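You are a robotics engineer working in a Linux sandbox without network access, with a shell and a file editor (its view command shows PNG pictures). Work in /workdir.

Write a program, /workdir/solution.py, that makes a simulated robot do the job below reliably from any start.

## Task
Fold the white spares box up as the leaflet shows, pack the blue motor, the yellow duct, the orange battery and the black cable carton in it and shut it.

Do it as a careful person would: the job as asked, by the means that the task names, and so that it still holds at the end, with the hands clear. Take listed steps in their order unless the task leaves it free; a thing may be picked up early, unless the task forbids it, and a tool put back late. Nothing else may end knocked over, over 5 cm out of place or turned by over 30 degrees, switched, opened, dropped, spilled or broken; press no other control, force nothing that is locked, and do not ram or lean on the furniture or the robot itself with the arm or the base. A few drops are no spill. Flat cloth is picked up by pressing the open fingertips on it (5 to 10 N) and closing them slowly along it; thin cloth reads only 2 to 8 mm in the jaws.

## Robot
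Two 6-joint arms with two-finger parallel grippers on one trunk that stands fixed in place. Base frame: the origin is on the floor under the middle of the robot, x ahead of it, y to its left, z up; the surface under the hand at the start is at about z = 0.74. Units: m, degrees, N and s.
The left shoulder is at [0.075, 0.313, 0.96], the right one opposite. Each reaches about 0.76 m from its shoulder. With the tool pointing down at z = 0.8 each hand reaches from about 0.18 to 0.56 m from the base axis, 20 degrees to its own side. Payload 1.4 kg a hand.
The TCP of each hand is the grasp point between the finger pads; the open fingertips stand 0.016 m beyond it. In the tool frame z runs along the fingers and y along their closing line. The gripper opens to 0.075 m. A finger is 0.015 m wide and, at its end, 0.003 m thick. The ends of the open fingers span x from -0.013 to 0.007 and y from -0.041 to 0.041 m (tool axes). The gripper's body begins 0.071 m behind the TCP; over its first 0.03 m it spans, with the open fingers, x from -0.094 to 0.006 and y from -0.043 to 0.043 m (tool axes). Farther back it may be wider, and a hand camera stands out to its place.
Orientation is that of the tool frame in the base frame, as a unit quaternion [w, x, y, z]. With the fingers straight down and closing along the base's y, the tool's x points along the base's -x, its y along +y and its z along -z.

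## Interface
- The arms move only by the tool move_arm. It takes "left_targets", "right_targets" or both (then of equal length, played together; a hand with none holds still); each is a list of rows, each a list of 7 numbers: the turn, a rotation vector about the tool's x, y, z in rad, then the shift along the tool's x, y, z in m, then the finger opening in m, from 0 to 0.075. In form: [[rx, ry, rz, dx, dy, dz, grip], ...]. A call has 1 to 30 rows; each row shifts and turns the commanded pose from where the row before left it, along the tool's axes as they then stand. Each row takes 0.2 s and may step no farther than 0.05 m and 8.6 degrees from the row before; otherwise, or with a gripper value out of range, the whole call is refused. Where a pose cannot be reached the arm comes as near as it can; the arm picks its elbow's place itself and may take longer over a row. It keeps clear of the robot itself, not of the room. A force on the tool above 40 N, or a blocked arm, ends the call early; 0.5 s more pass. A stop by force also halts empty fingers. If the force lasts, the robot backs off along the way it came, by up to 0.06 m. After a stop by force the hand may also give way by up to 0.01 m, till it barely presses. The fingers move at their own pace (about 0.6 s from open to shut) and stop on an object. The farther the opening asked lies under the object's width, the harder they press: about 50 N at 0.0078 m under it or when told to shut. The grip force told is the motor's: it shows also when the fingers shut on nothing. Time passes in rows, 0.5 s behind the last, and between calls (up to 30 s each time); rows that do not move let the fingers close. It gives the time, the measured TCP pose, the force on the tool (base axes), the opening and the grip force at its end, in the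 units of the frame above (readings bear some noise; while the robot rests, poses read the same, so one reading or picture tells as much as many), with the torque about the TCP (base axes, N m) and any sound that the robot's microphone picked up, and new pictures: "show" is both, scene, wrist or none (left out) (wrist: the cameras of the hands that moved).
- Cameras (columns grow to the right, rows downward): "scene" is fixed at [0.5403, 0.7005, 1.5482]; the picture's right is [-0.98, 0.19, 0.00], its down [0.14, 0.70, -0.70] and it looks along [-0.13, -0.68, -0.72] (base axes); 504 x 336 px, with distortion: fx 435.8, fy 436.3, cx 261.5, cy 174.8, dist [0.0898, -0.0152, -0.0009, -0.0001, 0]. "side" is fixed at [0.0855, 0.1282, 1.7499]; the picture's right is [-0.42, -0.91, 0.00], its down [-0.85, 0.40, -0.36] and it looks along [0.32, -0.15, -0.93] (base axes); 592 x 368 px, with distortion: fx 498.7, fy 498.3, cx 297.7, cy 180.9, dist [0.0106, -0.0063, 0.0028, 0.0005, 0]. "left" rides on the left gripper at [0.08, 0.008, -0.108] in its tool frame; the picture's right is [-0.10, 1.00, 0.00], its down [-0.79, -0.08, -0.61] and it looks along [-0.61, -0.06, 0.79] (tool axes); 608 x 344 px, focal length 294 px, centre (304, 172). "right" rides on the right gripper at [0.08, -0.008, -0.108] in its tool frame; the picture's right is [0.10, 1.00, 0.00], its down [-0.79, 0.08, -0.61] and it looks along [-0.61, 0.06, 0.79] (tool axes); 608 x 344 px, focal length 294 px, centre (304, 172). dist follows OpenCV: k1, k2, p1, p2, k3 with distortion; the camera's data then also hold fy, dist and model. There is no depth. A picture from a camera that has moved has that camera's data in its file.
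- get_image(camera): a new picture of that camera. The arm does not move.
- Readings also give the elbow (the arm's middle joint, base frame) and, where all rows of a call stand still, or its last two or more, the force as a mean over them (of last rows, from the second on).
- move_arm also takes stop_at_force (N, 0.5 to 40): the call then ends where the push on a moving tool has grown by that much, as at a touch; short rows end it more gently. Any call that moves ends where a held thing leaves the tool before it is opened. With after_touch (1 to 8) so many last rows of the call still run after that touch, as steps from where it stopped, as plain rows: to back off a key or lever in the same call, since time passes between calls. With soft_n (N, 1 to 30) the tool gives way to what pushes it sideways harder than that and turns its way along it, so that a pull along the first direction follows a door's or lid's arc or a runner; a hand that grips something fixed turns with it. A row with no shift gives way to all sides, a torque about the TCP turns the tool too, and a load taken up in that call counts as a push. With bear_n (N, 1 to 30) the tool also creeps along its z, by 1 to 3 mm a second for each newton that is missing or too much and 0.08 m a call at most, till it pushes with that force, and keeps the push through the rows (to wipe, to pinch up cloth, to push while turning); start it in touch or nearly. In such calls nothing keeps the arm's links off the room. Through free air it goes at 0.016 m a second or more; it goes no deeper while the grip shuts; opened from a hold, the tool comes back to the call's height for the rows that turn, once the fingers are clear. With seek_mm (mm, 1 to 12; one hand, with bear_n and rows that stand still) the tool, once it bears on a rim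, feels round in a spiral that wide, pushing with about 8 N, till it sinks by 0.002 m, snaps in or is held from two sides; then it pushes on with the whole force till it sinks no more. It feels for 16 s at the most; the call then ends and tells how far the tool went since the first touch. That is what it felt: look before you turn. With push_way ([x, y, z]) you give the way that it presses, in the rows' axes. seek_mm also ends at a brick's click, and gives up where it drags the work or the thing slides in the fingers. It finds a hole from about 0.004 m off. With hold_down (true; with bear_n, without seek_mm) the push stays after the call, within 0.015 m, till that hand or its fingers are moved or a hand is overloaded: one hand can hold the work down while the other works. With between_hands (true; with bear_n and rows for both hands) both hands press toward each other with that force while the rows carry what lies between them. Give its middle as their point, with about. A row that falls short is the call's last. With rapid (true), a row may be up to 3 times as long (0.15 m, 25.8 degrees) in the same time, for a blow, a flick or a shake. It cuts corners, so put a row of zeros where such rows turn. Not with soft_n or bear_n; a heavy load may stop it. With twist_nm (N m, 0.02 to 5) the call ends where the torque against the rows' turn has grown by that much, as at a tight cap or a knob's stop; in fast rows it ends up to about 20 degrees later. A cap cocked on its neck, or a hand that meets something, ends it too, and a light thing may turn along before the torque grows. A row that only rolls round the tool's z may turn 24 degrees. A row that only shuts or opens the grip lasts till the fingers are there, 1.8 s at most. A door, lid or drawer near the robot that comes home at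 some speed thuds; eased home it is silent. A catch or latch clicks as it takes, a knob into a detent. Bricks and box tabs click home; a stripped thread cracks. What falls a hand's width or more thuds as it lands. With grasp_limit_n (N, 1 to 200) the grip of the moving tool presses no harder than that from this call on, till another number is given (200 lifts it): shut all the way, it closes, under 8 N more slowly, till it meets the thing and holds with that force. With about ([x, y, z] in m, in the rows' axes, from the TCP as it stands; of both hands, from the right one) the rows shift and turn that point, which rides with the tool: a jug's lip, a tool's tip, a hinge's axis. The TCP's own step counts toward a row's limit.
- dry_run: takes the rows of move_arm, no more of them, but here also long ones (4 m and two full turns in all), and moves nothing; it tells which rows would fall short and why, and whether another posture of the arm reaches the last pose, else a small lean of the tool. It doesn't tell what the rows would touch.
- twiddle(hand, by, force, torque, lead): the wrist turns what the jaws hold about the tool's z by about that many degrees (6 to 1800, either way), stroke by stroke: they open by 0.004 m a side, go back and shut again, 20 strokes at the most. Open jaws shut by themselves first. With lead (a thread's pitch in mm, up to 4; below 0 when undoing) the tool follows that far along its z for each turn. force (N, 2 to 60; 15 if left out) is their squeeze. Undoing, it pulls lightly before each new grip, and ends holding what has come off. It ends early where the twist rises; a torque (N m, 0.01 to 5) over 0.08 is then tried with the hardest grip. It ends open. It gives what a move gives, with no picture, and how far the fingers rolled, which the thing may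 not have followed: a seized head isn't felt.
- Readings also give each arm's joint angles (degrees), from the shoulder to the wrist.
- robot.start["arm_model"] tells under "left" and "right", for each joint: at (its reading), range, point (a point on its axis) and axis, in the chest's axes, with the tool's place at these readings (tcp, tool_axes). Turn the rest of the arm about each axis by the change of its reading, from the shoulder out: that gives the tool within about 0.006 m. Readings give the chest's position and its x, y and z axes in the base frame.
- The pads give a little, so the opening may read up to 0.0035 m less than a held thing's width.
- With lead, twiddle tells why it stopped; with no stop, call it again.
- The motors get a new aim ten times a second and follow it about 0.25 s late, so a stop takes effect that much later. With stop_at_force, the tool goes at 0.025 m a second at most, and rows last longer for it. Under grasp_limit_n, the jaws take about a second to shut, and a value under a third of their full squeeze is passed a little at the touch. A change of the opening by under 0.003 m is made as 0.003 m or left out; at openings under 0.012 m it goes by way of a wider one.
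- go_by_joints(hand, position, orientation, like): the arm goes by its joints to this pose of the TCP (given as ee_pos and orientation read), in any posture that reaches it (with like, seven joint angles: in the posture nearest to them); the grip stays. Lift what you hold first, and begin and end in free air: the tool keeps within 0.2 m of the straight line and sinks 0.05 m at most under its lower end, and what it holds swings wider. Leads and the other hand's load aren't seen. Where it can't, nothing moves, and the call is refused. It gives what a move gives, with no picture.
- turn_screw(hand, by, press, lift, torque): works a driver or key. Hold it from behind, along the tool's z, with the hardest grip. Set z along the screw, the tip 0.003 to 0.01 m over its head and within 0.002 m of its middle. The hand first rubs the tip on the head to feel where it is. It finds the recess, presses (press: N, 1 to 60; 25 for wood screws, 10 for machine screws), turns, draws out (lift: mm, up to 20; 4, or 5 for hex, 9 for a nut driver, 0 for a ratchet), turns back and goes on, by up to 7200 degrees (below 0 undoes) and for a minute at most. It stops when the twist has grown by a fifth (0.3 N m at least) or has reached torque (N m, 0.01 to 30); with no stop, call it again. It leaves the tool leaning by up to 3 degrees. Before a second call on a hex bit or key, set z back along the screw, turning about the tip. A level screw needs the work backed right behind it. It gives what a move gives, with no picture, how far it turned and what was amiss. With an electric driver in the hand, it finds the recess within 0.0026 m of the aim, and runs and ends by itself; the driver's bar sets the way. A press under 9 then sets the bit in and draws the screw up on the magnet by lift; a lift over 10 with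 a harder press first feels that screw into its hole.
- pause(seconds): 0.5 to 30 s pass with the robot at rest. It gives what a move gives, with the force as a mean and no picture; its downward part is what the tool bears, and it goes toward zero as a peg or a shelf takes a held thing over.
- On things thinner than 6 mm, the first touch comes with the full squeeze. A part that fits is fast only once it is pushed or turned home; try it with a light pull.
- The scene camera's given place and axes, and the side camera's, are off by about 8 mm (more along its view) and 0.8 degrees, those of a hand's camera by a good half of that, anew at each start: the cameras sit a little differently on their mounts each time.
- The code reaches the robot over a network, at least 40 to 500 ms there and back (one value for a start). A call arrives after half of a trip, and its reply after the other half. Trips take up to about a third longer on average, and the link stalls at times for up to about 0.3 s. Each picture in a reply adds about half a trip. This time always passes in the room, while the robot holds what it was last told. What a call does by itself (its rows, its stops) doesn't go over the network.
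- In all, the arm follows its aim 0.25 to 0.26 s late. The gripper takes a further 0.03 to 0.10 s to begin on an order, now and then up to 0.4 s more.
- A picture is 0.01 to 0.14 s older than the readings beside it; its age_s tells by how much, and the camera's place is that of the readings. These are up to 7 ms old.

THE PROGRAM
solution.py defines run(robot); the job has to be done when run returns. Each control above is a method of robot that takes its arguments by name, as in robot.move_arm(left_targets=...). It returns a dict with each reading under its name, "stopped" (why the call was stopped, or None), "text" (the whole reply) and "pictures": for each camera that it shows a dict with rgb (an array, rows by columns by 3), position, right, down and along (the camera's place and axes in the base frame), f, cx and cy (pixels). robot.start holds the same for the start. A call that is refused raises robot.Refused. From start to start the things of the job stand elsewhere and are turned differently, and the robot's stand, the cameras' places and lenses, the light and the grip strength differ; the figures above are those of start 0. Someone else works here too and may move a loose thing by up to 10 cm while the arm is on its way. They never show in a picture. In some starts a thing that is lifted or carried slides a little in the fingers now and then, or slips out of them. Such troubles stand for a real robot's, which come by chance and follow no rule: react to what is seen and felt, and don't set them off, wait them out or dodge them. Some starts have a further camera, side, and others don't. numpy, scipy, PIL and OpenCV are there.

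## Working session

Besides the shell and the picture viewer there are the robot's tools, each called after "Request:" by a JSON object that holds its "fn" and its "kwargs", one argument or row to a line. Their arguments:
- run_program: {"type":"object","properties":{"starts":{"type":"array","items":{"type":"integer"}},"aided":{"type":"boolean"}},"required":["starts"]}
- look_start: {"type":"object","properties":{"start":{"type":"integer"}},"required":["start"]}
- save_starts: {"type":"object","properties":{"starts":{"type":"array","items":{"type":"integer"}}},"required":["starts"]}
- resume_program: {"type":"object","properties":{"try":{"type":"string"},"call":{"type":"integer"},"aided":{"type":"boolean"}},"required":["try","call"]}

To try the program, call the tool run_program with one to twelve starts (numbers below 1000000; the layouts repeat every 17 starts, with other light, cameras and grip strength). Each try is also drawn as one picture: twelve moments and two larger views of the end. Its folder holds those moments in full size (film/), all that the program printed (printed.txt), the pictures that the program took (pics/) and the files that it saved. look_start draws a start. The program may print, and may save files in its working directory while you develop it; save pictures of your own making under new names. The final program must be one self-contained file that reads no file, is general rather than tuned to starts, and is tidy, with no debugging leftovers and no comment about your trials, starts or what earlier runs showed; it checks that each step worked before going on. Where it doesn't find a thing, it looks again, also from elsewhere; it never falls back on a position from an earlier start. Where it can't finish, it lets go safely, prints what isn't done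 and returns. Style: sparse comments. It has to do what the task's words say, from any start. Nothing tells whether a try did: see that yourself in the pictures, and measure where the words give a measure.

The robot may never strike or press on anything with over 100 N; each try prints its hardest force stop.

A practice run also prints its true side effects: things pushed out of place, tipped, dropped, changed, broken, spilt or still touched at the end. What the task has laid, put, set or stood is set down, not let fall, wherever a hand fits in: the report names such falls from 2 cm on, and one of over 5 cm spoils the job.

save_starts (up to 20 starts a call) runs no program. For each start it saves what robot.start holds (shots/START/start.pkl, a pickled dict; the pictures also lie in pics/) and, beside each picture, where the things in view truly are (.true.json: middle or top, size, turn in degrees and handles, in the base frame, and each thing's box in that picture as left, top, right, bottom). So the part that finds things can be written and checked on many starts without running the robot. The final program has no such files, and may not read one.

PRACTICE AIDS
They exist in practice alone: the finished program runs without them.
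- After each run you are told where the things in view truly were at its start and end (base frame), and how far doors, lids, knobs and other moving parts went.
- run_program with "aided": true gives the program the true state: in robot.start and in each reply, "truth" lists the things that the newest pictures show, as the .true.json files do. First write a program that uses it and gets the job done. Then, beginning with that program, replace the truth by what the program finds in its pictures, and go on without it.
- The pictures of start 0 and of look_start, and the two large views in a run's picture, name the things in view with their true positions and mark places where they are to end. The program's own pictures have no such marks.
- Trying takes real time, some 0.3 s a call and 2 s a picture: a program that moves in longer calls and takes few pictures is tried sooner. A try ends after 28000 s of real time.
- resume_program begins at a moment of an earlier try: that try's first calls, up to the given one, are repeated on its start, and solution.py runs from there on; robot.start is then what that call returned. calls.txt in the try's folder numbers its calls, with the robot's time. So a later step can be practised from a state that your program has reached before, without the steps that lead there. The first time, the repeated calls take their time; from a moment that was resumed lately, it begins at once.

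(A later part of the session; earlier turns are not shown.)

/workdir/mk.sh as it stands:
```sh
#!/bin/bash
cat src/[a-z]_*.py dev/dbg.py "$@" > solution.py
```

```bash
cd /workdir; cat src/f_survey.py dev/dbg.py dev/fake.py dev/g0.py
```

```text
# ---- finding the blank, and learning from it where the cameras and the fingertips truly lie ----

HAND_ERROR = np.array([1, 1, 1, 3.5, 1.2, 2, 12, 10, 6, 0.3, 0.4, 0.1, 4, 4, 5, 0.5, 0.5, 0.5])
EYE_ERROR = np.array([8, 8, 12, 0.8, 0.8, 0.8])
PEEPS = [(-40, 90, 190, -30, 20, 0), (0, 150, 120, 0, 10, -30), (20, 70, 130, -80, 10, 0), (-30, 10, 150, -60, 30, 15),
         (-10, 80, 120, 50, 0, -10), (30, 130, 110, -100, 30, 0), (-20, -20, 130, -15, 5, -10), (50, 60, 170, -20, 30, 0)]


def slid(box, x):
    return box.moved(box.pose @ shift(x[0], x[1], 0) @ turn(Z, x[2]))


def find_blank(views):
    """The flat blank as each fixed camera has it, if any shows it."""
    found = []
    for view in views:
        for box in search([view], Box(spot(400, 0)), range(0, 360, 5))[:3]:
            x, _ = refine([view], lambda x: (slid(box, x), [view.eye]), np.zeros(3), np.array([10., 10, 5]), (6, 4, 2))
            found.append((support(view, slid(box, x))[1].sum(), slid(box, x)))
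    score, box = max(found, key=lambda pair: pair[0])
    return box if score > 110 else None


def fingertips(views):
    """The pixels of the two open fingertips, which stand still in the hand's pictures."""
    bright = cv2.GaussianBlur(np.max([view.rgb.max(2) for view in views], axis=0), (0, 0), 0.6)
    tips = []
    for u, v in views[0].pixels(at(views[0].hand.pose(views[0].q), OPEN_TIPS)).astype(int):
        window = cv2.resize(bright[v - 30:v + 40, u - 35:u + 35], None, fx=8, fy=8)
        dark = window < (np.percentile(window[-150:], 10) + np.median(window[:100])) / 2
        labels = cv2.connectedComponents(np.uint8(dark))[1]
        rows, columns = np.nonzero(labels == np.bincount(labels[-1][dark[-1]], minlength=2).argmax())
        end = (rows > rows.min() + 8) & (rows < rows.min() + 32)
        tips.append(((columns[end].mean() + 0.5) / 8 + u - 35.5, rows.min() / 8 + v - 30.5))
    return np.array(tips)


OPEN_TIPS = np.array([(9.5, -39, 0), (9.5, 39, 0)])


def lined_up(view, box):
    """The camera's pose, tilted and panned so that the blank lies near its edges in the picture."""
    found = edges(view, box)
    shifts = np.array(list(np.ndindex(21, 21))) * 5. - 50
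    uv = found.uv + shifts[:, None]
    inside, outside = (view.sample(view.white, uv + s * found.normals) for s in (-5, 5))
    u, v = shifts[np.nan_to_num((inside - outside) / (inside + 20)).clip(-0.2, 0.3).sum(1).argmax()]
    return view.eye @ turn(np.array([v, -u, 0]) / view.focal[0], np.degrees(1))


def calibrate(rig, views, blank):
    told, shares = dict(rig.eyes), {rig.left: slice(3, 21), rig.right: slice(21, 39)}
    own = {hand: [view for view in views if view.hand is hand] for hand in rig.hands}
    tips = {hand: fingertips(own[hand]) for hand in rig.hands}

    def model(x):
        for hand, share in shares.items():
            hand.correct(x[share])
        rig.eyes = {name: eye @ nudge(error) for (name, eye), error in zip(told.items(), x[39:].reshape(-1, 6))}
        return slid(blank, x), [view.hand.eye(view.q) if view.hand else rig.eyes[view.name] for view in used]

    def tip_misses():
        return np.ravel([2 * (own[hand][0].pixels(OPEN_TIPS, hand.camera) - tips[hand]) for hand in rig.hands])

    sigma = np.r_[20, 20, 3, HAND_ERROR, HAND_ERROR, np.tile(EYE_ERROR, len(told))]
    used = [view for view in views if not view.hand]
    x, _ = refine(used, model, np.zeros(len(sigma)), sigma, (14, 10, 6, 3, 2), tip_misses)
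    box = slid(blank, x)
    for hand, share in shares.items():
        for view in own[hand]:
            start = lined_up(view, box)
            refine([view], lambda e: (box, [start @ nudge(e)]), np.zeros(6), np.array([15., 15, 15, 3, 3, 3]), (16, 10, 6, 3))
        weights = [max(support(view, box)[1].sum(), 0) / 100 for view in own[hand]]

        def off(errors):
            hand.correct(errors)
            gone = [inv(view.eye) @ hand.eye(view.q) for view in own[hand]]
            return np.r_[np.ravel([w * np.r_[T[:3, 3] / 4, spin(T)] for T, w in zip(gone, weights)]), errors / HAND_ERROR / 2]

        x[share] = least_squares(off, np.zeros(18), loss='cauchy').x
    used = views
    x, _ = refine(used, model, x, sigma, (8, 5, 3, 2, 2), tip_misses)
    rig.box = slid(blank, x)
    for hand in rig.hands:
        hand.goal = Way(hand.pose(), hand.grip)
    for view in views:
        view.hide()
    return x


def wide(hand):
    return Way(tool((240, 480 * hand.side, 950), 0, 10), 75)


def survey(rig):
    views = [rig.view(name, rig.robot.start['pictures'][name]) for name in rig.eyes]
    for out in (0, 110):
        rig.travel({h: shift(0, out * h.side, 0) @ wide(h).pose for h in rig.hands})
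        views += [rig.view(name) for name in rig.eyes]
        blank = find_blank(views)
        if blank:
            break
    rig.expect(blank, 'the flat box is not to be seen')
    middle = np.clip(at(blank.pose, (0, 45, 0)), (330, -60, TABLE), (410, 60, TABLE))
    for hand in rig.hands:
        for x, y, z, yaw, lean, roll in PEEPS:
            pose = tool(middle + (x, y * hand.side, z), yaw * hand.side, lean, roll * hand.side)
            rig.travel({hand: Way(hand.pose(hand.nearest(pose)), 75), rig.other(hand): wide(rig.other(hand))})
            rig.pause(0.5)
            views.append(rig.view(hand.name))
        views += [rig.view(name) for name in rig.eyes]
    SURVEY(rig, views)
    calibrate(rig, views, blank)
    rig.room = Room(views, rig.box)
    for name in reversed(KINDS):
        rig.parts[name] = find_part(rig, views, name) or seek(rig, name)
    rig.room = Room(views, rig.box, rig.parts.values())


def seek(rig, name):
    """Looks for a part from more places."""
    for x, y in ((330, 300), (330, -300), (460, 250), (460, -250), (300, 120), (300, -120), (280, 420), (280, -420)):
        hand = rig.left if y > 0 else rig.right
        rig.travel({hand: hand.pose(hand.nearest(tool((x, y, TABLE + 210), 0, 10))), rig.other(hand): wide(rig.other(hand))})
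        rig.pause(0.5)
        part = find_part(rig, [rig.view(camera) for camera in (*rig.eyes, hand.name)], name)
        if part:
            return part
    raise Trouble(f'the {name} is not to be seen')


# ---- seeing how the box stands ----

SPANS = {'side': (0, 110), 'ear': (-60, 120), 'wall': (0, 100), 'top': (0, 90), 'lid': (-5, 100), 'wing': (0, 110), 'flap': (0, 110)}
LOOKOUTS = [(-60, 230, 165, -25, 15, -12), (-90, 280, 200, -30, 15, -12), (-90, 340, 240, -35, 20, -15), (-90, 420, 240, -45, 25, -15)]


def lookout(rig, hand):
    for x, y, z, yaw, lean, roll in LOOKOUTS:
        place = (np.clip(rig.box.pose[0, 3] + x, 285, 380), y * hand.side + rig.box.pose[1, 3].clip(-40, 40), TABLE + z)
        q = hand.nearest(tool(place, yaw * hand.side, lean, roll * hand.side))
        if rig.clearance({hand: (q, 0), rig.other(hand): (rig.other(hand).joints(wide(rig.other(hand)).pose), 0)}) > 40:
            break
    return Way(hand.pose(q), 0)


def credit(views, box):
    """For each panel, how many of its edges the pictures bear out, less those that they gainsay, and how many they show."""
    panels, marks = map(np.concatenate, zip(*(support(view, box, 2) for view in views)))
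    return np.bincount(panels, marks, len(NAMES)), np.bincount(panels, minlength=len(NAMES))


def fitted_box(rig, views, box, radii):
    """The box, moved and bent to fit the pictures."""
    eyes = [view.hand.eye(view.q) if view.hand else rig.eyes[view.name] for view in views]
    sigma = np.r_[12, 12, 4, [8 if name in rig.doubt else 1.5 for name in box.angles], np.tile([0.5, 0.5, 0.5, 0.1, 0.1, 0.1], len(views))]

    def model(x):
        bent = box.bent({name: angle + more for (name, angle), more in zip(box.angles.items(), x[3:])})
        return slid(bent, x), [eye @ nudge(error) for eye, error in zip(eyes, x[17:].reshape(-1, 6))]

    return model(refine(views, model, np.zeros(len(sigma)), sigma, radii)[0])[0]


def sighted(rig, views, guess):
    """The box that fits the pictures best, beginning from a guess, and the share of its edges that they bear out."""
    box = fitted_box(rig, views, guess, (9, 5, 3))
    for name in rig.doubt:
        marks, counts = credit(views, box)
        if marks[NAMES.index(name)] < 0.75 * counts[NAMES.index(name)] + 2:
            bent = [box.bent({name: angle}) for angle in range(*SPANS[name.split()[-1]], 5)]
            best = max(bent, key=lambda box: credit(views, box)[0].sum())
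            box = max(box, fitted_box(rig, views, best, (5, 3)), key=lambda box: credit(views, box)[0].sum())
    box = fitted_box(rig, views, box, (2,))
    marks, counts = credit(views, box)
    return box, marks.sum() / (counts.sum() + 20)


def look(rig):
    if rig.rehearsing:
        return
    rig.travel({hand: lookout(rig, hand) for hand in rig.hands})
    rig.pause(0.5)
    views = [rig.view(name) for name in (*rig.eyes, 'left', 'right')]
    guess = rig.box
    box, share = sighted(rig, views, guess)
    if share < 0.6:
        yaw = where(guess.pose)[2]
        found = [sighted(rig, views, rough) for rough in search(views, guess, yaw + np.arange(-60, 61, 5))[:2]]
        box, share = max([(box, share)] + found, key=lambda pair: pair[1])
    box = LOOKED(rig, views, guess, box, share)
    rig.box, rig.doubt = box, ()
    for name in rig.parts:
        rig.parts[name] = find_part(rig, views, name) or rig.parts[name]
    return views

import pickle, os, sys
np.set_printoptions(precision=1, suppress=True, linewidth=200)
PARTS_ = ['left side', 'right side', 'left front ear', 'right front ear', 'left back ear', 'right back ear', 'front wall', 'wall top', 'inner wall', 'back wall', 'lid', 'left lid wing', 'right lid wing', 'lid flap']
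SHORT = dict(zip(PARTS_, 'LS RS LF RF LB RB FW WT IW BW LID LW RW FL'.split()))
MINE = {p: p.replace('lid wing', 'wing').replace('lid flap', 'flap') for p in PARTS_}
LOG = []; TRUTH = {}; WHY = []; SCORES = {}; ROUGH = {}; STEPS = []
def note(reply):
    for t in reply.get('truth') or []: TRUTH[t['name']] = t
def debug(rig):
    r = rig.reply; note(r)
    for line in r['text'].splitlines():
        if any(w in line for w in ('sound', 'heard', 'reach', 'clear', 'click', 'thud')): print('  !', line[:200])
    if r['stopped']: print("  ! stopped", r["stopped"][:90])
def angles():
    return {MINE[p]: TRUTH['white spares box ' + p]['now'] for p in PARTS_ if 'white spares box ' + p in TRUTH}
def true_box():
    b = TRUTH['white spares box']
    return Box(spot(b['centre'][0] * 1000, b['centre'][1] * 1000, b['yaw']), angles())
def pack_views(views):
    return [(v.name, v.picture, [(q, g) for h, q, g in v.arms]) for v in views]
"""Kinematic stand-in with the start's pictures. usage: fake.py starts..."""
import sys, pickle, os, json, glob, numpy as np
from scipy.spatial.transform import Rotation as Ro
os.makedirs('/tmp/fake', exist_ok=True); os.chdir('/tmp/fake')
ns = {}; exec(compile(open('/workdir/solution.py').read(), '/workdir/solution.py', 'exec'), ns)
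class Fake:
    class Refused(Exception): pass
    def __init__(s, n):
        s.start = pickle.load(open(f'/workdir/shots/{n}/start.pkl', 'rb')); s.t = 0; s.calls = 0
        s.start['truth'] = [t for f in glob.glob(f'/workdir/shots/{n}/pics/*.true.json') for t in (lambda j: j if isinstance(j, list) else j.get('things', j))(json.load(open(f)))]
        s.r = dict(s.start, truth=None)
    def reply(s):
        for h in s.rig.hands:
            T = ns['links'](h.side, h.aim)[-1]; x, y, z, w = Ro.from_matrix(T[:3, :3]).as_quat()
            s.r[h.name + '_ee_pos'] = T[:3, 3] / 1000; s.r[h.name + '_orientation'] = [w, x, y, z]
        s.calls += 1
        return dict(s.r, time=round(s.t, 1), stopped=None, text='')
    def move_arm(s, **k):
        n = len(k.get('left_targets') or k.get('right_targets')); s.t += 0.2 * n + 0.8
        for side in ('left', 'right'):
            if k.get(side + '_targets'): s.r[side + '_finger_gap'] = k[side + '_targets'][-1][6]
        return s.reply()
    def pause(s, seconds): s.t += seconds + 0.3; return s.reply()
    def get_image(s, camera): s.t += 0.4; return s.reply()
init = ns['Rig'].__init__
def hook(self, robot): init(self, robot); robot.rig = self
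ns['Rig'].__init__ = hook
ns['Hand'].bias = lambda s, w, q: 0
ns['STICK'][:] = 1e-3
if __name__ == '__main__':
    for n in sys.argv[1:]:
        f = Fake(int(n)); ns['run'](f); print(n, 'fake ok, time', round(f.t), 'calls', f.calls)
def run(robot):
    note(robot.start); rig = Rig(robot)
    views, blank = survey(rig)
    pickle.dump(dict(start=robot.start, views=pack_views(views), truth=TRUTH), open('survey.pkl', 'wb'))
    print('blank', where(blank.pose), where(true_box().pose), rig.reply['time'])
```

```bash
cd /workdir; cat src/g_skills.py
```

```text
# ---- grips and presses ----

def opposite(name):
    return name.replace('left', 'right') if 'left' in name else name.replace('right', 'left')


def moment(name, angle):
    """What it takes to bend a crease, in N mm."""
    length = {'side': 112, 'ear': 36, 'wing': 96, 'flap': 183}[name.split()[-1]]
    return length * np.interp(angle, [0, 15, 90], [0, 1.1, 1.4])


def fingers(crease, slant, place, gap=0, force=np.zeros(3), offset=0):
    """Fingers that close across a crease and slant toward it; the point so far outward of their middle lies at place."""
    flip = 1 if crease[0, 0] < 0 else -1
    R = (crease @ turn(X, -slant))[:3, :3] @ np.diag([flip, -flip, -1])
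    arm = -flip * offset * R[:, 1]
    return Way(frame(R, place - arm), gap, force, np.cross(arm, force))


def felt(hand, frame_, offset=0):
    """Where that point of the fingers has got to, in a crease's frame."""
    out = np.sign(hand.pose()[:3, 1] @ frame_[:3, 1])
    return at(inv(frame_), hand.touch((0, out * offset, 0)))


def idle(rig, hand):
    return Way(lookout(rig, hand).pose) if not rig.rehearsing else wide(hand)


def close_in(rig, hand, way):
    rig.move({hand: [way]}, 180)
    rig.settle(hand)


def lift(rig, *hands, height=70):
    rig.move({h: [Way(h.goal.pose), up(h.goal, height)] for h in hands}, 200)


def press(rig, presses, force):
    rig.move({h: [up(way, 8)] for h, way in presses.items()}, 160)
    rig.move({h: [way, way._replace(force=-5 * Z)] for h, way in presses.items()}, 22)
    rig.move({h: [way._replace(force=-force * Z)] for h, way in presses.items()}, 80)
    PRESSED(rig, presses)


def work(rig, hand, ways, speed):
    """Moves one hand while the other, pressing the box down, leans against its push."""
    held = rig.other(hand).goal
    rig.move({hand: ways, rig.other(hand): [held._replace(force=held.force * Z - 0.7 * way.force * [1, 1, 0]) for way in ways]}, speed)


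def wall_grip(box, name, flip, lean=0, along=0):
    crease = box.crease(name) @ shift(0, 0, 3.4 * (name == 'front wall'))
    return crease @ frame(np.array([[flip, 0, 0], [0, 0, -1], [0, flip, 0]]), (along, 19, 0)) @ turn(Y, -lean)


def pinch(rig, hand, pose, thickness):
    close_in(rig, hand, up(pose, 28))
    rig.move({hand: [pose]}, 100)
    rig.squeeze(hand, 0)
    rig.expect(-1.2 < hand.gap - thickness < 2.5, 'the fingers missed the wall')


def hold_front(rig, start):
    """The right hand takes the rolled wall, while the left goes to where it starts."""
    grip = wall_grip(rig.box, 'front wall', 1)
    rig.travel({rig.left: start, rig.right: up(grip, 55, 28)})
    pinch(rig, rig.right, grip, 8.5)
    return grip


def release(rig, hand):
    pose = hand.goal.pose
    rig.move({hand: [Way(pose), Way(pose, 24), up(pose, 55, 24)]}, 160)


# ---- moving the box ----

def stand(rig, pose):
    """Takes the box to stand there, if there is room."""
    rim = np.c_[rig.box.rim()[::2], np.zeros(len(RIM[::2]))]
    before = rig.room_round(rim)
    rig.box = rig.box.moved(pose)
    rim[:, :3] = rig.box.rim()[::2]
    rig.need(rig.room_round(rim) / np.clip(before, 1, 15) + 0.2 * (before < 3), 'the box would touch something')
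    rig.need(rig.room.bears(pose[:3, 3], 55), 'the box would hang off the table')


def trail(start, end, share, bow):
    return [shift(bow * sin(180 * t), 0, 0) @ blend(start, end, t) for t in np.linspace(0, share, 9)[1:]]


def shove(rig, poses, spread, lean):
    """Slides the flat blank under a fingertip of each hand."""
    start, half = rig.box.pose, poses[len(poses) // 2]
    points = np.array([(x, y, CARD) for x in range(-90, 91, 10) for y in range(-80, 191, 10)])
    points = points[np.all([rig.room.bears(at(pose, points), 15) for pose in (start, *poses)], 0)]
    rig.need(len(points) > 1, 'the box hangs off the table')
    grips = {}
    for hand in rig.hands:
        place = min(at(half, points), key=lambda p: np.linalg.norm(p[:2] - (370, half[1, 3] / 2 + spread * hand.side)))
        grips[hand] = inv(half) @ tool(place + 0.08 * lean * Z, -45 * hand.side, lean)
    rig.travel({h: up(start @ grip, 70, 0) for h, grip in grips.items()})
    press(rig, {h: Way(start @ grip) for h, grip in grips.items()}, 5)
    for pose in poses:
        stand(rig, pose)
    rig.move({h: [Way(b @ grip, 0, 2.2 * unit((b @ grip - a @ grip)[:3, 3]) - 5 * Z) for a, b in zip([start] + poses, poses)]
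              for h, grip in grips.items()}, 100)
    rig.move({h: [Way(h.pose(), 0, -3 * Z), up(h.pose(), 70)] for h in rig.hands}, 160)


def swing(rig, poses, hand, name, flip, lean):
    """Draws the box along by a wall that stands."""
    grip = wall_grip(rig.box, name, flip, lean)
    rig.travel({hand: up(grip, 55, 28), rig.other(hand): idle(rig, rig.other(hand))})
    pinch(rig, hand, grip, 2 if name in SIDES else 8.5)
    haul(rig, hand, poses)
    rig.settle(hand)
    release(rig, hand)


def haul(rig, hand, poses, torque=np.zeros(3)):
    grip = inv(rig.box.pose) @ hand.goal.pose
    for some in [[pose] for pose in poses] if rig.rehearsing else [poses]:
        stand(rig, some[-1])
        rig.move({hand: [Way(pose @ grip, 0, 0 * Z, torque) for pose in some]}, 110)


def mover(rig, station):
    """A skill and a way to bring the box to a station, or a part of the way there."""
    start, angles = rig.box.pose, rig.box.angles
    walls = ['front wall'] if angles['front wall'] > 80 else [name for name in SIDES if angles[name] > 70]
    most = 1 if walls else min(1, 50 / (abs(spin(inv(start) @ station)[2]) + 1), 110 / np.linalg.norm((station - start)[:3, 3] + 1))
    for share in (most, 0.6 * most, 0.35 * most):
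        for bow in (0, -40, 40):
            poses = trail(start, station, share, bow)
            if rig.rehearse(lambda rig: [stand(rig, pose) for pose in poses])[0]:
                ways = ([(poses, hand, name, flip, lean) for lean in (15, 30, 0, 40) for hand in rig.hands for name in walls for flip in (1, -1)]
                        or [(poses, spread, lean) for lean in (0, 10, 20) for spread in (120, 150, 90)])
                how = rig.choose(swing if walls else shove, ways)
                if how:
                    return swing if walls else shove, how
                break
    return None


# ---- folding ----

def prise_side(rig, name):
    """Holds a side flap down and tips the rest of the blank up by the far edge, which leaves the flap a little raised."""
    crease, far = rig.box.hinge(name), rig.box.hinge(opposite(name))
    hand, holder, hold = rig.facing(far), rig.facing(crease), fingers(crease, 15, at(crease, (0, 21, 1.5)))

    def way(angle, out, height, inward=0, across=0, down=0):
        edge = far @ turn(X, angle, (0, -203, 0))
        return fingers(edge, 10, at(edge, (0, out, height)), 30, edge[:3, :3] @ (0, -inward, across) - down * Z, 15)

    rig.travel({hand: up(way(0, 50, 0), 65), holder: up(hold, 65)})
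    rig.doubt = SIDES
    press(rig, {holder: hold}, 20)
    close_in(rig, hand, way(0, 50, 6))
    rig.move({hand: [way(0, 50, -1.5), way(0, 49, -1.5, down=5)]}, 25)
    height = felt(hand, far, 15)[2]
    work(rig, hand, [way(0, 41.5, height, 4.5, 0, 2)], 20)
    NOTE(rig, 'edge', felt(hand, far, 15), height)
    work(rig, hand, [way(angle, 41.5, height, 3.5, 0.5) for angle in range(5, 36, 5)], 60)
    NOTE(rig, 'top', felt(hand, far @ turn(X, 35, (0, -203, 0)), 15))
    work(rig, hand, [way(angle, 41.5, height, 2.5) for angle in (25, 15, 5)] + [way(3, 54, height)], 100)
    lift(rig, hand, holder)
    rig.box = rig.box.bent({name: 9})


def tip_box(rig, name, wall, flip, lean):
    """Does the same for a panel by a wall that stands."""
    crease = rig.box.hinge(name)
    holder, hold = rig.facing(crease), fingers(crease, 35, at(crease, (20 * (name in FRONT), 25, 3)))
    hand, start = rig.other(holder), rig.box.pose
    grip = shift(-15 * crease[:3, 1] * (name in FRONT)) @ wall_grip(rig.box, wall, flip, lean)
    poses = [crease @ turn(X, -angle) @ inv(crease) @ start for angle in range(0, 46, 9)]
    rig.travel({hand: up(grip, 55, 28), holder: up(hold, 65)})
    rig.doubt = FRONT if name in FRONT else SIDES
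    pinch(rig, hand, grip, 2)
    press(rig, {holder: hold}, 20)
    haul(rig, hand, poses[1:], -250 * crease[:3, 0])
    haul(rig, hand, poses[4:2:-1])
    rig.move({holder: [hold, up(hold.pose @ shift(0, 0, -40), 50)]}, 200)
    haul(rig, hand, poses[2::-1])
    release(rig, hand)
    rig.box = rig.box.bent({name: 12})


def tips(name):
    return [(name, wall, flip, lean) for lean in (40, 30, 15, 0) for wall in SIDES if wall != name for flip in (1, -1)]


def raise_side(rig, name):
    """Card springs back, so the side is pushed far over and held there."""
    crease, far, start = rig.box.hinge(name), rig.box.hinge(opposite(name)), rig.box.angles[name]
    hand, holder, hold = rig.facing(crease), rig.facing(far), fingers(far, 25, at(far, (0, -52, 1.5)))

    def flat(out, height, inward=0, down=0):
        return fingers(crease, 32, at(crease, (0, out, height)), 30, -inward * crease[:3, 1] - down * Z, 15)

    def arc(angle, load=1, back=0):
        flap, out = crease @ turn(X, angle), np.interp(angle, [15, 45], [32, 27])
        force = 0.9 * moment(name, angle) / np.interp(angle, [50, 70], [41, out]) + np.interp(angle, [130, 143, 156], [0, 7, 10])
        place = at(flap, (0, out + back, np.interp(angle, [90, 150], [-1.5, -3])))
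        return fingers(crease, np.interp(angle, [45, 90], [32, 6]), place, 30, load * force * flap[:3, 2], 15)

    entry = flat(52, 7) if start < 25 else arc(start - 12, 0, 28)
    rig.travel({hand: up(entry, 55), holder: up(hold, 65)})
    ears = [name.replace('side', end + ' ear') for end in ('front', 'back')]
    rig.doubt = [name, *ears]
    press(rig, {holder: hold}, 24)
    close_in(rig, hand, entry)
    if start < 25:
        rig.move({hand: [flat(51, 0), flat(50, -1, 0, 4), flat(33, -1, 2, 2)]}, 25)
        NOTE(rig, 'scoop', felt(hand, crease, 15))
        rig.expect(felt(hand, crease, 15)[1] < 40, 'the finger did not get under the side')
    else:
        rig.move({hand: [arc(start - 12, 0)]}, 60)
    work(rig, hand, [arc(angle) for angle in (15, 30, 45, 60, 75, 90, 105, 120, 132, 143, 150, 156) if angle > start - 10], 60)
    NOTE(rig, 'over', felt(hand, crease, 15))
    rig.pause(3)
    work(rig, hand, [arc(angle, (angle - 82) / 80) for angle in (130, 110, 92, 82)] + [up(arc(74, 0), 50)], 100)
    lift(rig, holder)
    rig.box = rig.box.bent({name: 91} | dict.fromkeys(ears, -38))


def fold_sides(rig):
    for name in SIDES:
        if rig.box.angles[name] < 5:
            rig.do(tip_box, *tips(name)) if rig.box.angles[opposite(name)] > 70 else rig.do(prise_side, (name,))
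            look(rig)
            rig.expect(rig.box.angles[name] >= 5, f'the {name} still lies flat')
    for name in SIDES:
        if rig.box.angles[name] < 88:
            rig.do(raise_side, (name,))
            look(rig)


def fold_ears(rig, side):
    box = rig.box
    far = box.hinge(opposite(side))
    holder, hold = rig.facing(far), fingers(far, 20, at(far, (0, -42, 1.5)))
    hand = rig.other(holder)
    rig.doubt = [name for name in (side.replace('side', 'front ear'), side.replace('side', 'back ear')) if box.angles[name] < 72]
    for name in rig.doubt:
        def way(angle, gap=0, height=0, torque=0):
            ear = box.bent({name: angle}).crease(name)
            sense = np.sign(ear[2, 0])
            grip = ear @ frame(np.array([[0, 0, -sense], [-1, 0, 0], [0, sense, 0]]), (sense * (2 + height), 30, 0))
            return Way(grip, gap, 0 * Z, torque * ear[:3, 0])

        def astride(angle, height):
            return Way(frame(way(angle).pose[:3, :3], way(now, 0, height).pose[:3, 3]), min(28 + 0.7 * (angle - now), 75))

        now = box.angles[name]
        start = next((a for a in np.arange(now, now + 68, 2) if hand.slack(astride(a, 55)) > 5), now + 68)
        end = next((a for a in range(152, 142, -2) if hand.slack(way(a)) > 5), 142)
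        if name == rig.doubt[0]:
            rig.travel({hand: astride(start, 55), holder: up(hold, 65)})
            press(rig, {holder: hold}, 18)
        else:
            rig.travel({hand: astride(start, 55)})
        close_in(rig, hand, astride(start, 25))
        rig.move({hand: [astride(start, 0), way(start, 8)]}, 80)
        rig.squeeze(hand, 0)
        rig.expect(0.8 < hand.gap < 5, f'the fingers missed the {name}')
        rig.move({hand: [way(a, 0, 0, moment(name, a)) for a in np.linspace(start, end, 8)[1:]]}, 100)
        rig.pause(2)
        rig.move({hand: [way(a, 0, 0, 0.8 * (a - 84)) for a in np.linspace(end, 88, 4)[1:]] + [way(88, 25), way(88, 25, 55)]}, 100)
        rig.box = rig.box.bent({name: 84})
    lift(rig, holder)
    look(rig)


# wall's angle, curl of its top, place on the inner wall, slant, gap, push across, push inward, finger's thickness
ROLL = [(20, 5, 27, 35, 0, 1.5, 1.5, 3), (40, 15, 27, 35, 0, 2.5, 1, 3), (65, 15, 28, 32, 10, 2.8, 0.5, 3), (85, 15, 30, 30, 30, 3, 0, 3),
        (92, 30, 30, 28, 44, 5, 0, 3), (90, 55, 30, 28, 44, 7, 0, 3), (90, 80, 30, 25, 42, 7.5, 1, 1.5), (90, 105, 30, 12, 38, 7, 5, 0),
        (90, 125, 30, 0, 34, 6, 9, 0)]


def roll_front(rig):
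    """One finger raises the front wall and curls its end over, the other ends outside it; then both squeeze it home."""
    box, hand, holder = rig.box, rig.right, rig.left
    crease, back = box.hinge('front wall'), box.hinge('back wall')
    hold = fingers(back, 35, at(back, (-25, -44, 3)))

    def way(wall, curl, out, slant, gap, across=0, inward=0, thickness=3, height=-1.5):
        top = np.interp(curl, [0, 26, 103], [0, 13, 90])
        inner = box.bent(dict(zip(FRONT, (wall, top, curl - top)))).crease('inner wall')
        return fingers(crease, slant, at(inner, (0, out, height)), gap, across * inner[:3, 2] - inward * crease[:3, 1], -gap / 2 - thickness)

    def astride(gap, height, down):
        return fingers(crease, 0, at(crease, (0, 1.5, height - 1.5)), gap, -down * Z, gap / 2)._replace(torque=0 * Z)

    rig.travel({hand: up(way(0, 0, 54, 35, 0), 65), holder: up(hold, 65)})
    rig.doubt = FRONT
    press(rig, {holder: hold}, 24)
    close_in(rig, hand, way(0, 0, 54, 35, 0, height=12))
    rig.move({hand: [way(0, 0, 50, 35, 0, height=6), way(0, 0, 30, 35, 0, 0, 1, height=6)]}, 50)
    NOTE(rig, 'scoop', felt(hand, crease))
    work(rig, hand, [way(*key) for key in ROLL], 60)
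    NOTE(rig, 'curl', felt(hand, crease), hand.gap)
    rig.move({hand: [astride(29, 14, 10)]}, 40)
    for down in (10, 14, 18):
        rig.move({hand: [astride(29, 4, down)]}, 40)
        NOTE(rig, 'down', felt(hand, crease))
        if felt(hand, crease)[2] < 6.5:
            break
    rig.move({hand: [astride(29, 4, 3)]}, 100)
    lift(rig, holder)
    rig.move({hand: [astride(9, 4, 3)._replace(grip=0)]}, 30)
    rig.squeeze(hand, 0)
    NOTE(rig, 'squeezed', felt(hand, crease), hand.gap)
    rig.expect(6 < hand.gap < 14, 'the front wall did not roll in')
    rig.box = box.bent(dict(zip(FRONT, (89.5, 71, 107))))
    rig.squeeze(hand, 26)
    latch(rig)


def latch_front(rig):
    grip = wall_grip(rig.box, 'front wall', 1)
    rig.travel({rig.right: up(grip, 55, 34), rig.left: idle(rig, rig.left)})
    rig.doubt = FRONT
    close_in(rig, rig.right, up(grip, 28))
    latch(rig)


def latch(rig):
    """A light grip drags the inner wall down till its tabs click into their slots."""
    hand, seat = rig.right, rig.box.pose @ tool((0, -55, 6))
    rig.move({hand: [up(seat, 7, 28)]}, 60)
    rig.settle(hand)
    rig.squeeze(hand, 0, 12)
    for down in (14, 20):
        rig.move({hand: [Way(seat, 0, -down * Z)]}, 40)
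        NOTE(rig, 'latch', felt(hand, rig.box.pose), hand.gap)
        if 'click' in rig.heard:
            break
    rig.move({hand: [Way(seat, 0, -3 * Z)]}, 100)
    rig.squeeze(hand, 24)
    lift(rig, hand, height=65)
    rig.box = rig.box.bent(dict(zip(FRONT, (89.4, 82, 97))))
    rig.heard += ' click, click' * rig.rehearsing


def fold_front(rig):
    if rig.box.angles['front wall'] < 7:
        rig.do(tip_box, *tips('front wall'))
        look(rig)
        rig.expect(rig.box.angles['front wall'] >= 7, 'the front wall still lies flat')
    rig.do(latch_front if rig.box.angles['front wall'] > 80 else roll_front, ())
    look(rig)


def raise_lid(rig):
    """One hand lifts the box so that the other gets under the flap and swings the lid up."""
    hand, holder, crease = rig.left, rig.right, rig.box.hinge('back wall')

    def way(angle, out, slant=40, across=0, inward=0, height=-1.5):
        lid = crease @ turn(X, angle)
        return fingers(crease, slant, at(lid, (0, out, height)), 0, lid[:3, :3] @ (0, -inward, across), -3)._replace(torque=0 * Z)

    grip = hold_front(rig, up(way(0, 200), 65))
    rig.doubt = TOP
    rig.move({holder: [up(grip, 28)]}, 100)
    close_in(rig, hand, way(0, 200, height=8))
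    rig.move({hand: [way(0, 172, height=8), way(8, 172, 40, 0, 1)]}, 60)
    rig.move({holder: [up(grip, 5)]}, 100)
    rig.move({holder: [Way(grip, 0, -10 * Z)]}, 30)
    rig.move({hand: [way(a, 170 - 0.15 * max(a - 60, 0), 40 - 0.3 * max(a - 80, 0), 1.5, np.interp(a, [20, 60], [1, 0]))
                     for a in range(10, 111, 10)]}, 120)
    rig.pause(2)
    rig.move({hand: [way(a, 170) for a in (100, 80, 60, 50)] + [way(48, 215)]}, 160)
    rig.box = rig.box.bent({'back wall': 45, 'lid': 11})
    release(rig, holder)
    look(rig)


def fold_wing(rig, name, slant):
    box, hand = rig.box, rig.left
    sense = 1 if 'left' in name else -1

    def way(angle, gap=0, torque=0, back=0):
        wing = box.bent({name: angle}).crease(name)
        grip = wing @ frame(np.array([[0, 0, -sense], [-1, 0, 0], [0, sense, 0]]), (25 * sense, 27, 0)) @ turn(Y, slant)
        return Way(grip @ shift(0, 0, -back), gap, 0 * Z, torque * wing[:3, 0])

    now = box.angles[name]
    start = next((a for a in np.arange(now, now + 28, 2) if min(hand.slack(way(a, 0, 0, back)) for back in (0, 50)) > 5), now + 28)
    rig.need(hand.slack(way(158)) / 5, 'the left hand cannot turn so far')
    grip = hold_front(rig, way(start, 50, 0, 50))
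    rig.doubt = [*TOP[:2], name]
    rig.move({rig.right: [Way(grip, 0, -10 * Z)]}, 60)
    close_in(rig, hand, way(start, 50, 0, 25))
    rig.move({hand: [way(start, 50), way(start, 8)]}, 80)
    rig.squeeze(hand, 0)
    rig.expect(0.8 < hand.gap < 5, f'the fingers missed the {name}')
    rig.move({hand: [way(a, 0, moment(name, a) * (1 + 0.05 * max(a - 140, 0)))
                     for a in (30, 45, 60, 80, 100, 120, 140, 150, 158) if a > start]}, 100)
    NOTE(rig, 'wing', hand.gap)
    rig.pause(3)
    rig.move({hand: [way(a, 0, 1.8 * (a - 86)) for a in (135, 112, 90)] + [way(90, 16), way(90, 16, 0, 50)]}, 100)
    rig.box = box.bent({name: 90})
    release(rig, rig.right)
    look(rig)


def fold_flap(rig, lean):
    box, hand = rig.box, rig.left

    def way(angle, gap=0, torque=0, back=0):
        give = np.interp(angle, [0, 70], [0, 10])
        flap = box.bent({'flap': angle} | {name: box.angles[name] - give for name in TOP[:2]}).crease('flap')
        grip = flap @ frame(np.array([[-1, 0, 0], [0, 0, -1], [0, -1, 0]]), (0, 14, 0)) @ turn(Y, -lean)
        return Way(grip @ shift(0, 0, -back), gap, 0 * Z, torque * flap[:3, 0])

    start = box.angles['flap']
    grip = hold_front(rig, way(start, 50, 0, 50))
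    rig.doubt = TOP
    rig.move({rig.right: [Way(grip, 0, -10 * Z)]}, 60)
    close_in(rig, hand, way(start, 50, 0, 30))
    rig.move({hand: [way(start, 50), way(start, 8)]}, 80)
    rig.squeeze(hand, 0)
    rig.expect(0.8 < hand.gap < 5, 'the fingers missed the flap')
    rig.move({hand: [way(a, 0, moment('flap', a)) for a in (20, 40, 60, 80, 100, 112) if a > start]}, 100)
    rig.move({hand: [way(a, 0, 4 * (a - 56)) for a in (94, 76, 58)] + [way(58, 40), way(58, 40, 0, 50)]}, 100)
    rig.box = box.bent({'back wall': 34, 'lid': 8, 'flap': 52})
    release(rig, rig.right)
    look(rig)


def shut_lid(rig):
    """The left hand brings the lid over and presses it down; the right bends the flap in and guides it behind the front wall."""
    box, hand, guide = rig.box, rig.left, rig.right
    back, front = box.hinge('back wall'), box.hinge('front wall')

    def on_lid(wall, angle, out, gap, slant, push=0, inward=0, off=0):
        lid = box.bent({'back wall': wall, 'lid': angle}).crease('lid')
        top = fingers(back, slant, at(lid, (0, out, -1.5 - off)), gap, push * lid[:3, 2], -gap / 2)
        rear = fingers(back, slant, 0 * Z, gap, -inward * back[:3, 1], gap / 2)
        return top._replace(force=top.force + rear.force, torque=top.torque + rear.torque)

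    def astride(ajar, push, inward=0, loose=0):
        lid = box.bent({'back wall': 90, 'lid': 90 - ajar}).crease('lid')
        span = (2 + loose, 30.5) - at(inv(back) @ lid, (0, 64, -1.5))[1:]
        return on_lid(90, 90 - ajar, 64, np.linalg.norm(span), -heading(span), push, inward)

    def funnel(out, height, slant=35, inward=0, down=0):
        force = -inward * front[:3, 1] - down * Z
        return fingers(front, slant, at(front, (0, out, height - 1.5)), 14.5, force, 7.25)._replace(torque=0 * Z)

    wall, angle = box.angles['back wall'], box.angles['lid']
    entry = on_lid(wall, angle, 130, 0, 40, off=25)
    rig.travel({hand: up(entry, 30), guide: up(funnel(27, 25, 45), 50)})
    rig.doubt = TOP
    rig.move({hand: [entry, on_lid(wall, angle, 92, 0, 40, off=15)], guide: [funnel(27, 25, 45), funnel(15, 25, 45)]}, 120)
    rig.box = box.bent({'back wall': 90, 'lid': 90, 'flap': 90})
    rig.move({hand: [on_lid(wall + (90 - wall) * t, angle + (26 - angle) * t, 92 - 8 * t, 20 * t, 40, 1.5 * t) for t in (0.35, 0.7, 1)]
                    + [on_lid(90, 38, 70, 50, 42, 2.5)]}, 100)
    rig.move({hand: [astride(42, 3.5, 0, 6), astride(32, 3.5, 0, 5), astride(24, 3, 0, 2)]}, 80)
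    NOTE(rig, 'over', felt(hand, back, -hand.gap / 2))
    rig.move({guide: [funnel(46, 25, 45), funnel(46, 42)], hand: [astride(24, 3), astride(26, 2)]}, 120)
    rig.settle(guide)
    for out, force in ((26, 2), (14, 6), (2, 12)):
        rig.move({guide: [funnel(out, 42, 35, force, -0.4 * force)], hand: [astride(24, 3 + 0.3 * force, 0.7 * force)]}, 40)
        NOTE(rig, 'tuck', felt(hand, back, -hand.gap / 2), felt(guide, front, 7.25))
    rig.move({guide: [funnel(2, 36, 35, 11, 2)], hand: [astride(24, 6, 8)]}, 40)
    for ajar, push in ((18, 12), (14, 18), (10, 24), (8, 30)):
        rig.move({hand: [astride(ajar, push, 8)]}, 40)
        NOTE(rig, 'push', felt(hand, back, -hand.gap / 2), felt(guide, front, 7.25))
        if felt(hand, back, -hand.gap / 2)[2] < 56.5:
            break
    rig.move({guide: [funnel(2, 36)], hand: [astride(10, 8)]}, 80)
    rig.move({guide: [Way(guide.goal.pose @ shift(0, 0, -40))], hand: [astride(8, 8)]}, 80)
    rig.move({hand: [astride(0, 10)]}, 40)
    NOTE(rig, 'home', felt(hand, back, -hand.gap / 2))
    rig.move({hand: [astride(0, 0, 0, 5), up(astride(0, 0, 0, 8), 70)]}, 80)
    look(rig)
```

```bash
cd /workdir; grep -n "^def " dev/lib.py; sed -n '/^def carry/,/^def [a-z_]*(/p' dev/lib.py | head -80; cat dev/v2.py
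```

```text
2:def moment(name, angle):
6:def up(way, dz, grip=None):
10:def travel(rig, ends, floor=65):
25:def press(rig, h, T, f, grip=0, go=True):
31:def work(rig, h, ways, speed, share=0.7):
37:def lift(rig, *hands, dz=70):
40:def finger(C, s, r, z, slant, gap, inward=0, across=0, down=0, base=None, which=1, along=0):
47:def prise(rig, h, C, s, reach, pivot, top, N, across, slant=10, g=30, follow=1.0, step=10):
68:def crack_side(rig, h, holder, sg, slant):
76:def fold_side(rig, h, holder, name, top=156):
93:def fold_ear(rig, h, name, to=152, hold=2):
112:def item(name):
115:def carry(rig, h, name, yaw0, target, lean=0, high=80):
129:def drag(rig, h, spot, target, yaw, N=6):
144:def roll_on(rig, h, holder):
166:def tuck(rig, h, holder):
186:def seat(rig, h):
196:def squeeze(rig, h, grip, limit=None):
200:def front_grip(box, yaw=0):
203:def raise_lid(rig, h, holder):
222:def aside(rig, *hands):
225:def wall_grip(box, name, s, lean, along=0, r=20):
229:def pinch(rig, h, A):
234:def swing(rig, target):
254:def tilt_crack(rig, h, holder, name, top=45):
278:def poke(h, p):
281:def shove(rig, target, spots, N=5):
294:def wing_frame(box, name, a):
299:def wing_pinch(box, name, a, beta, r=25, u=28):
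302:def flap_pinch(box, bw, lid, fl, lean=0, r=14, along=0):
306:def click(rig, h):
313:def place(rig, holder, target):
319:def fold_wing(rig, h, name, lid, beta=30, to=158, hold=3):
333:def fold_flap(rig, h, lid, to=112, lean=35):
346:def release(rig, h):
350:def shut(rig, h, o):
def carry(rig, h, name, yaw0, target, lean=0, high=80):
    w, ht = SIZE[name][1:]
    A = tool(item(name)[:3, 3] + [0, 0, 7], yaw0, lean)
    B = target @ tool((0, 0, 7), 0, lean)
    g = min(w + 30, 75)
    travel(rig, {h: up(A, 70, g)})
    rig.move({h: [up(A, 35)]}, 160); rig.settle(h, within=1.5)
    rig.move({h: [A, Way(A, w - 6), Way(A, w - 6)]}, 100); print(name, 'gap', h.gap)
    rig.move({h: [up(A, high)]}, 160)
    travel(rig, {h: up(B, high)}, high)
    rig.move({h: [up(B, 50)]}, 160); rig.settle(h, within=1.5)
    rig.move({h: [up(B, 8)]}, 100); rig.move({h: [Way(B, None, -2 * Z), Way(B, w + 8)]}, 30)
    lift(rig, h); print('placed', TRUTH[name]['centre'], TRUTH[name]['yaw'])

def drag(rig, h, spot, target, yaw, N=6):
import pickle,json,glob,time,sys,types
exec(compile(open('/workdir/solution.py').read(),'/workdir/solution.py','exec'))
def draw(view,box,zoom=2):
    I=view.rgb[...,::-1]*(1-0.3*view.hidden[...,None]*[0,1,1]); I=cv2.resize(np.uint8(I),None,fx=zoom,fy=zoom,interpolation=cv2.INTER_CUBIC)
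    e=edges(view,box); s=support(view,box)[1]
    for u,k in zip(e.uv,s): cv2.circle(I,tuple(np.int32((u+.5)*zoom)),1,(0,255,0) if k>0 else (0,0,255),-1)
    return I
def tile(ims,n):
    H=max(i.shape[0] for i in ims);W=max(i.shape[1] for i in ims)
    ims=[np.pad(i,((0,H-i.shape[0]),(0,W-i.shape[1]),(0,0))) for i in ims]; ims+=[ims[0]*0]*(-len(ims)%n)
    return np.vstack([np.hstack(ims[i:i+n]) for i in range(0,len(ims),n)])
OLD=False
def unpack_views(rig,packed):
    out=[]; prev={}
    for name,pic,arms in packed:
        for h,(q,g) in zip(rig.hands,arms):
            h.q,h.gap=q,g
            if OLD and name==h.name:
                h.q=q-BACKLASH*np.tanh(q-prev.get(h,q)); prev[h]=q
        out.append(rig.view(name,pic))
    return out
def load_survey(path):
    global OLD; OLD='048' in path
    D=pickle.load(open(path,'rb')); rig=Rig(types.SimpleNamespace(start=D['start'])); TRUTH.clear(); TRUTH.update(D['truth'])
    return rig,unpack_views(rig,D['views'])
def load_cal(s):
    rig,views=load_survey(f'runs/048_start{s}/survey.pkl')
    x,pose,rig.eyes,eyes=pickle.load(open(f'v/cal_{s}.pkl','rb'))
    rig.left.correct(x[3:21]); rig.right.correct(x[21:39]); rig.box=Box(pose)
    for v,e in zip(views,eyes): v.eye=e; v.hide()
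    return rig,views
if __name__=='__main__':
  for s in sys.argv[1:]:
    rig,views=load_survey(f'runs/048_start{s}/survey.pkl'); t0=time.time()
    blank=find_blank([v for v in views if not v.hand][:4]); x=calibrate(rig,views,blank)
    print(s,where(rig.box.pose)-where(true_box().pose),round(time.time()-t0,1))
    print(x[3:39].reshape(2,18))
    r=[]
    for v in views:
        e=match(v,rig.box,2); d=((v.pixels(rig.box.placed(e.panels,e.points))-e.uv)*e.normals).sum(1); sp=support(v,rig.box)[1]
        r.append(f'{len(sp)}/{sp.mean():.1f}/{np.sqrt((d**2).mean()):.1f}')
    print('  ',*r)
  cv2.imwrite('v/a.png',tile([draw(v,rig.box,1) for v in views if v.hand][:9],3))
```

```bash
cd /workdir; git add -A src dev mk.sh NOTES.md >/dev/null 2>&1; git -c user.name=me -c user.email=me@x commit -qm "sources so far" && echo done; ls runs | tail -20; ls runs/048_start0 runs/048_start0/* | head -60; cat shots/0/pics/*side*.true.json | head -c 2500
```

```text
034_start13
035_start13
036_start13
037_start13
038_start13
039_start13
040_start13
041_start13
042_start13
043_start13
044_start13
045_start13
046_start13
047_start13
048_start0
048_start11
048_start14
048_start2
048_start5
048_start7
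runs/048_start0/calls.txt
runs/048_start0/film.png
runs/048_start0/printed.txt
runs/048_start0/solution.py
runs/048_start0/survey.pkl

runs/048_start0:
calls.txt
film
film.png
pics
printed.txt
solution.py
survey.pkl

runs/048_start0/film:
00_0s.png
01_3s.png
02_14s.png
03_19s.png
04_27s.png
05_40s.png
06_45s.png
07_58s.png
08_67s.png
09_75s.png
10_85s.png
11_85s.png

runs/048_start0/pics:
000_left.json
000_left.png
000_right.json
000_right.png
000_scene.json
000_scene.png
000_side.json
000_side.png
002_scene.json
002_scene.png
003_side.json
003_side.png
007_left.json
007_left.png
010_left.json
010_left.png
015_left.json
015_left.png
018_left.json
018_left.png
022_left.json
022_left.png
026_left.json
026_left.png
030_left.json
030_left.png
033_left.json
033_left.png
034_scene.json
034_scene.png
{"time_s": 0.0, "things": [{"name": "white spares box", "centre": [0.442, 0.069, 0.741], "size": [0.203, 0.118, 0.003], "yaw": 101.0, "tilt": 0, "foot_top_z": [0.74, 0.743], "box": [198, 147, 309, 242]}, {"name": "blue motor", "centre": [0.34, 0.307, 0.754], "size": [0.05, 0.05, 0.028], "yaw": -18.0, "tilt": 0, "foot_top_z": [0.74, 0.768], "box": [148, 268, 177, 297]}, {"name": "white spares box inside", "top": [0.44, 0.069, 0.743], "size": [0.176, 0.081], "yaw": 101.0}, {"name": "yellow duct", "centre": [0.546, 0.265, 0.753], "size": [0.052, 0.052, 0.026], "yaw": 122.0, "tilt": 0, "foot_top_z": [0.74, 0.766], "box": [136, 174, 163, 199]}, {"name": "orange battery", "centre": [0.26, -0.199, 0.75], "size": [0.068, 0.02, 0.02], "yaw": -120.0, "tilt": 0, "foot_top_z": [0.74, 0.76], "box": [389, 209, 423, 223]}, {"name": "black cable carton", "centre": [0.348, -0.211, 0.749], "size": [0.068, 0.028, 0.018], "yaw": -78.0, "tilt": 0, "foot_top_z": [0.74, 0.758], "box": [374, 165, 406, 193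]}, {"name": "white spares box left lid wing", "centre": [0.309, -0.071, 0.741], "handles": [[0.302, -0.082, 0.741]], "moves": "turns", "axis": [-0.98, -0.19, 0.0], "pivot": [0.309, -0.055, 0.741], "now": 0.0, "shut_open": [90.0, 0.0], "box": [320, 204, 356, 241]}, {"name": "white spares box left back ear", "centre": [0.387, -0.066, 0.741], "handles": [[0.369, -0.061, 0.741]], "moves": "turns", "axis": [-0.19, 0.98, 0.0], "pivot": [0.41, -0.062, 0.741], "now": 0.0, "shut_open": [90.0, 0.0], "box": [309, 177, 332, 204]}, {"name": "spinner nut", "centre": [0.315, 0.505, 0.749], "size": [0.026, 0.026, 0.018], "yaw": -90.0, "tilt": 0, "foot_top_z": [0.74, 0.758], "box": [61, 331, 77, 347]}, {"name": "white spares box left side", "centre": [0.465, -0.051, 0.741], "moves": "turns", "axis": [-0.98, -0.19, 0.0], "pivot": [0.461, -0.03, 0.741], "now": 0.0, "shut_open": [90.0, 0.0], "box": [278, 138, 323, 187]}, {"name": "white spares box lid", "centre": [0.29, 0.04, 0.741], "moves": "turns", "axis": [-0.19, 0.98, 0.0], "pivot": [0.343, 0.05, 0.741], "now": -0.0, "shut_open": [90.0, 0.0], "box": [241, 204, 350, 301]}, {"name": "white spares box lid flap", "centre": [0.221, 0.026, 0.741], "handles": [[0.213, 0.025, 0.741]], "moves": "turns", "axis": [-0.19, 0.98, 0.0], "pivot": [0.237, 0.029, 0.741], "now": 0.0, "shut_open": [90.0, 0.0], "box": [274, 246, 353, 310]}, {"name": "guard ring nut", "centre": [0.31, 0.585, 0.746], "size": [0.049, 0.049, 0.013], "yaw": -90.0, "tilt": 0, "foot_top_bash: git: command not found
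```

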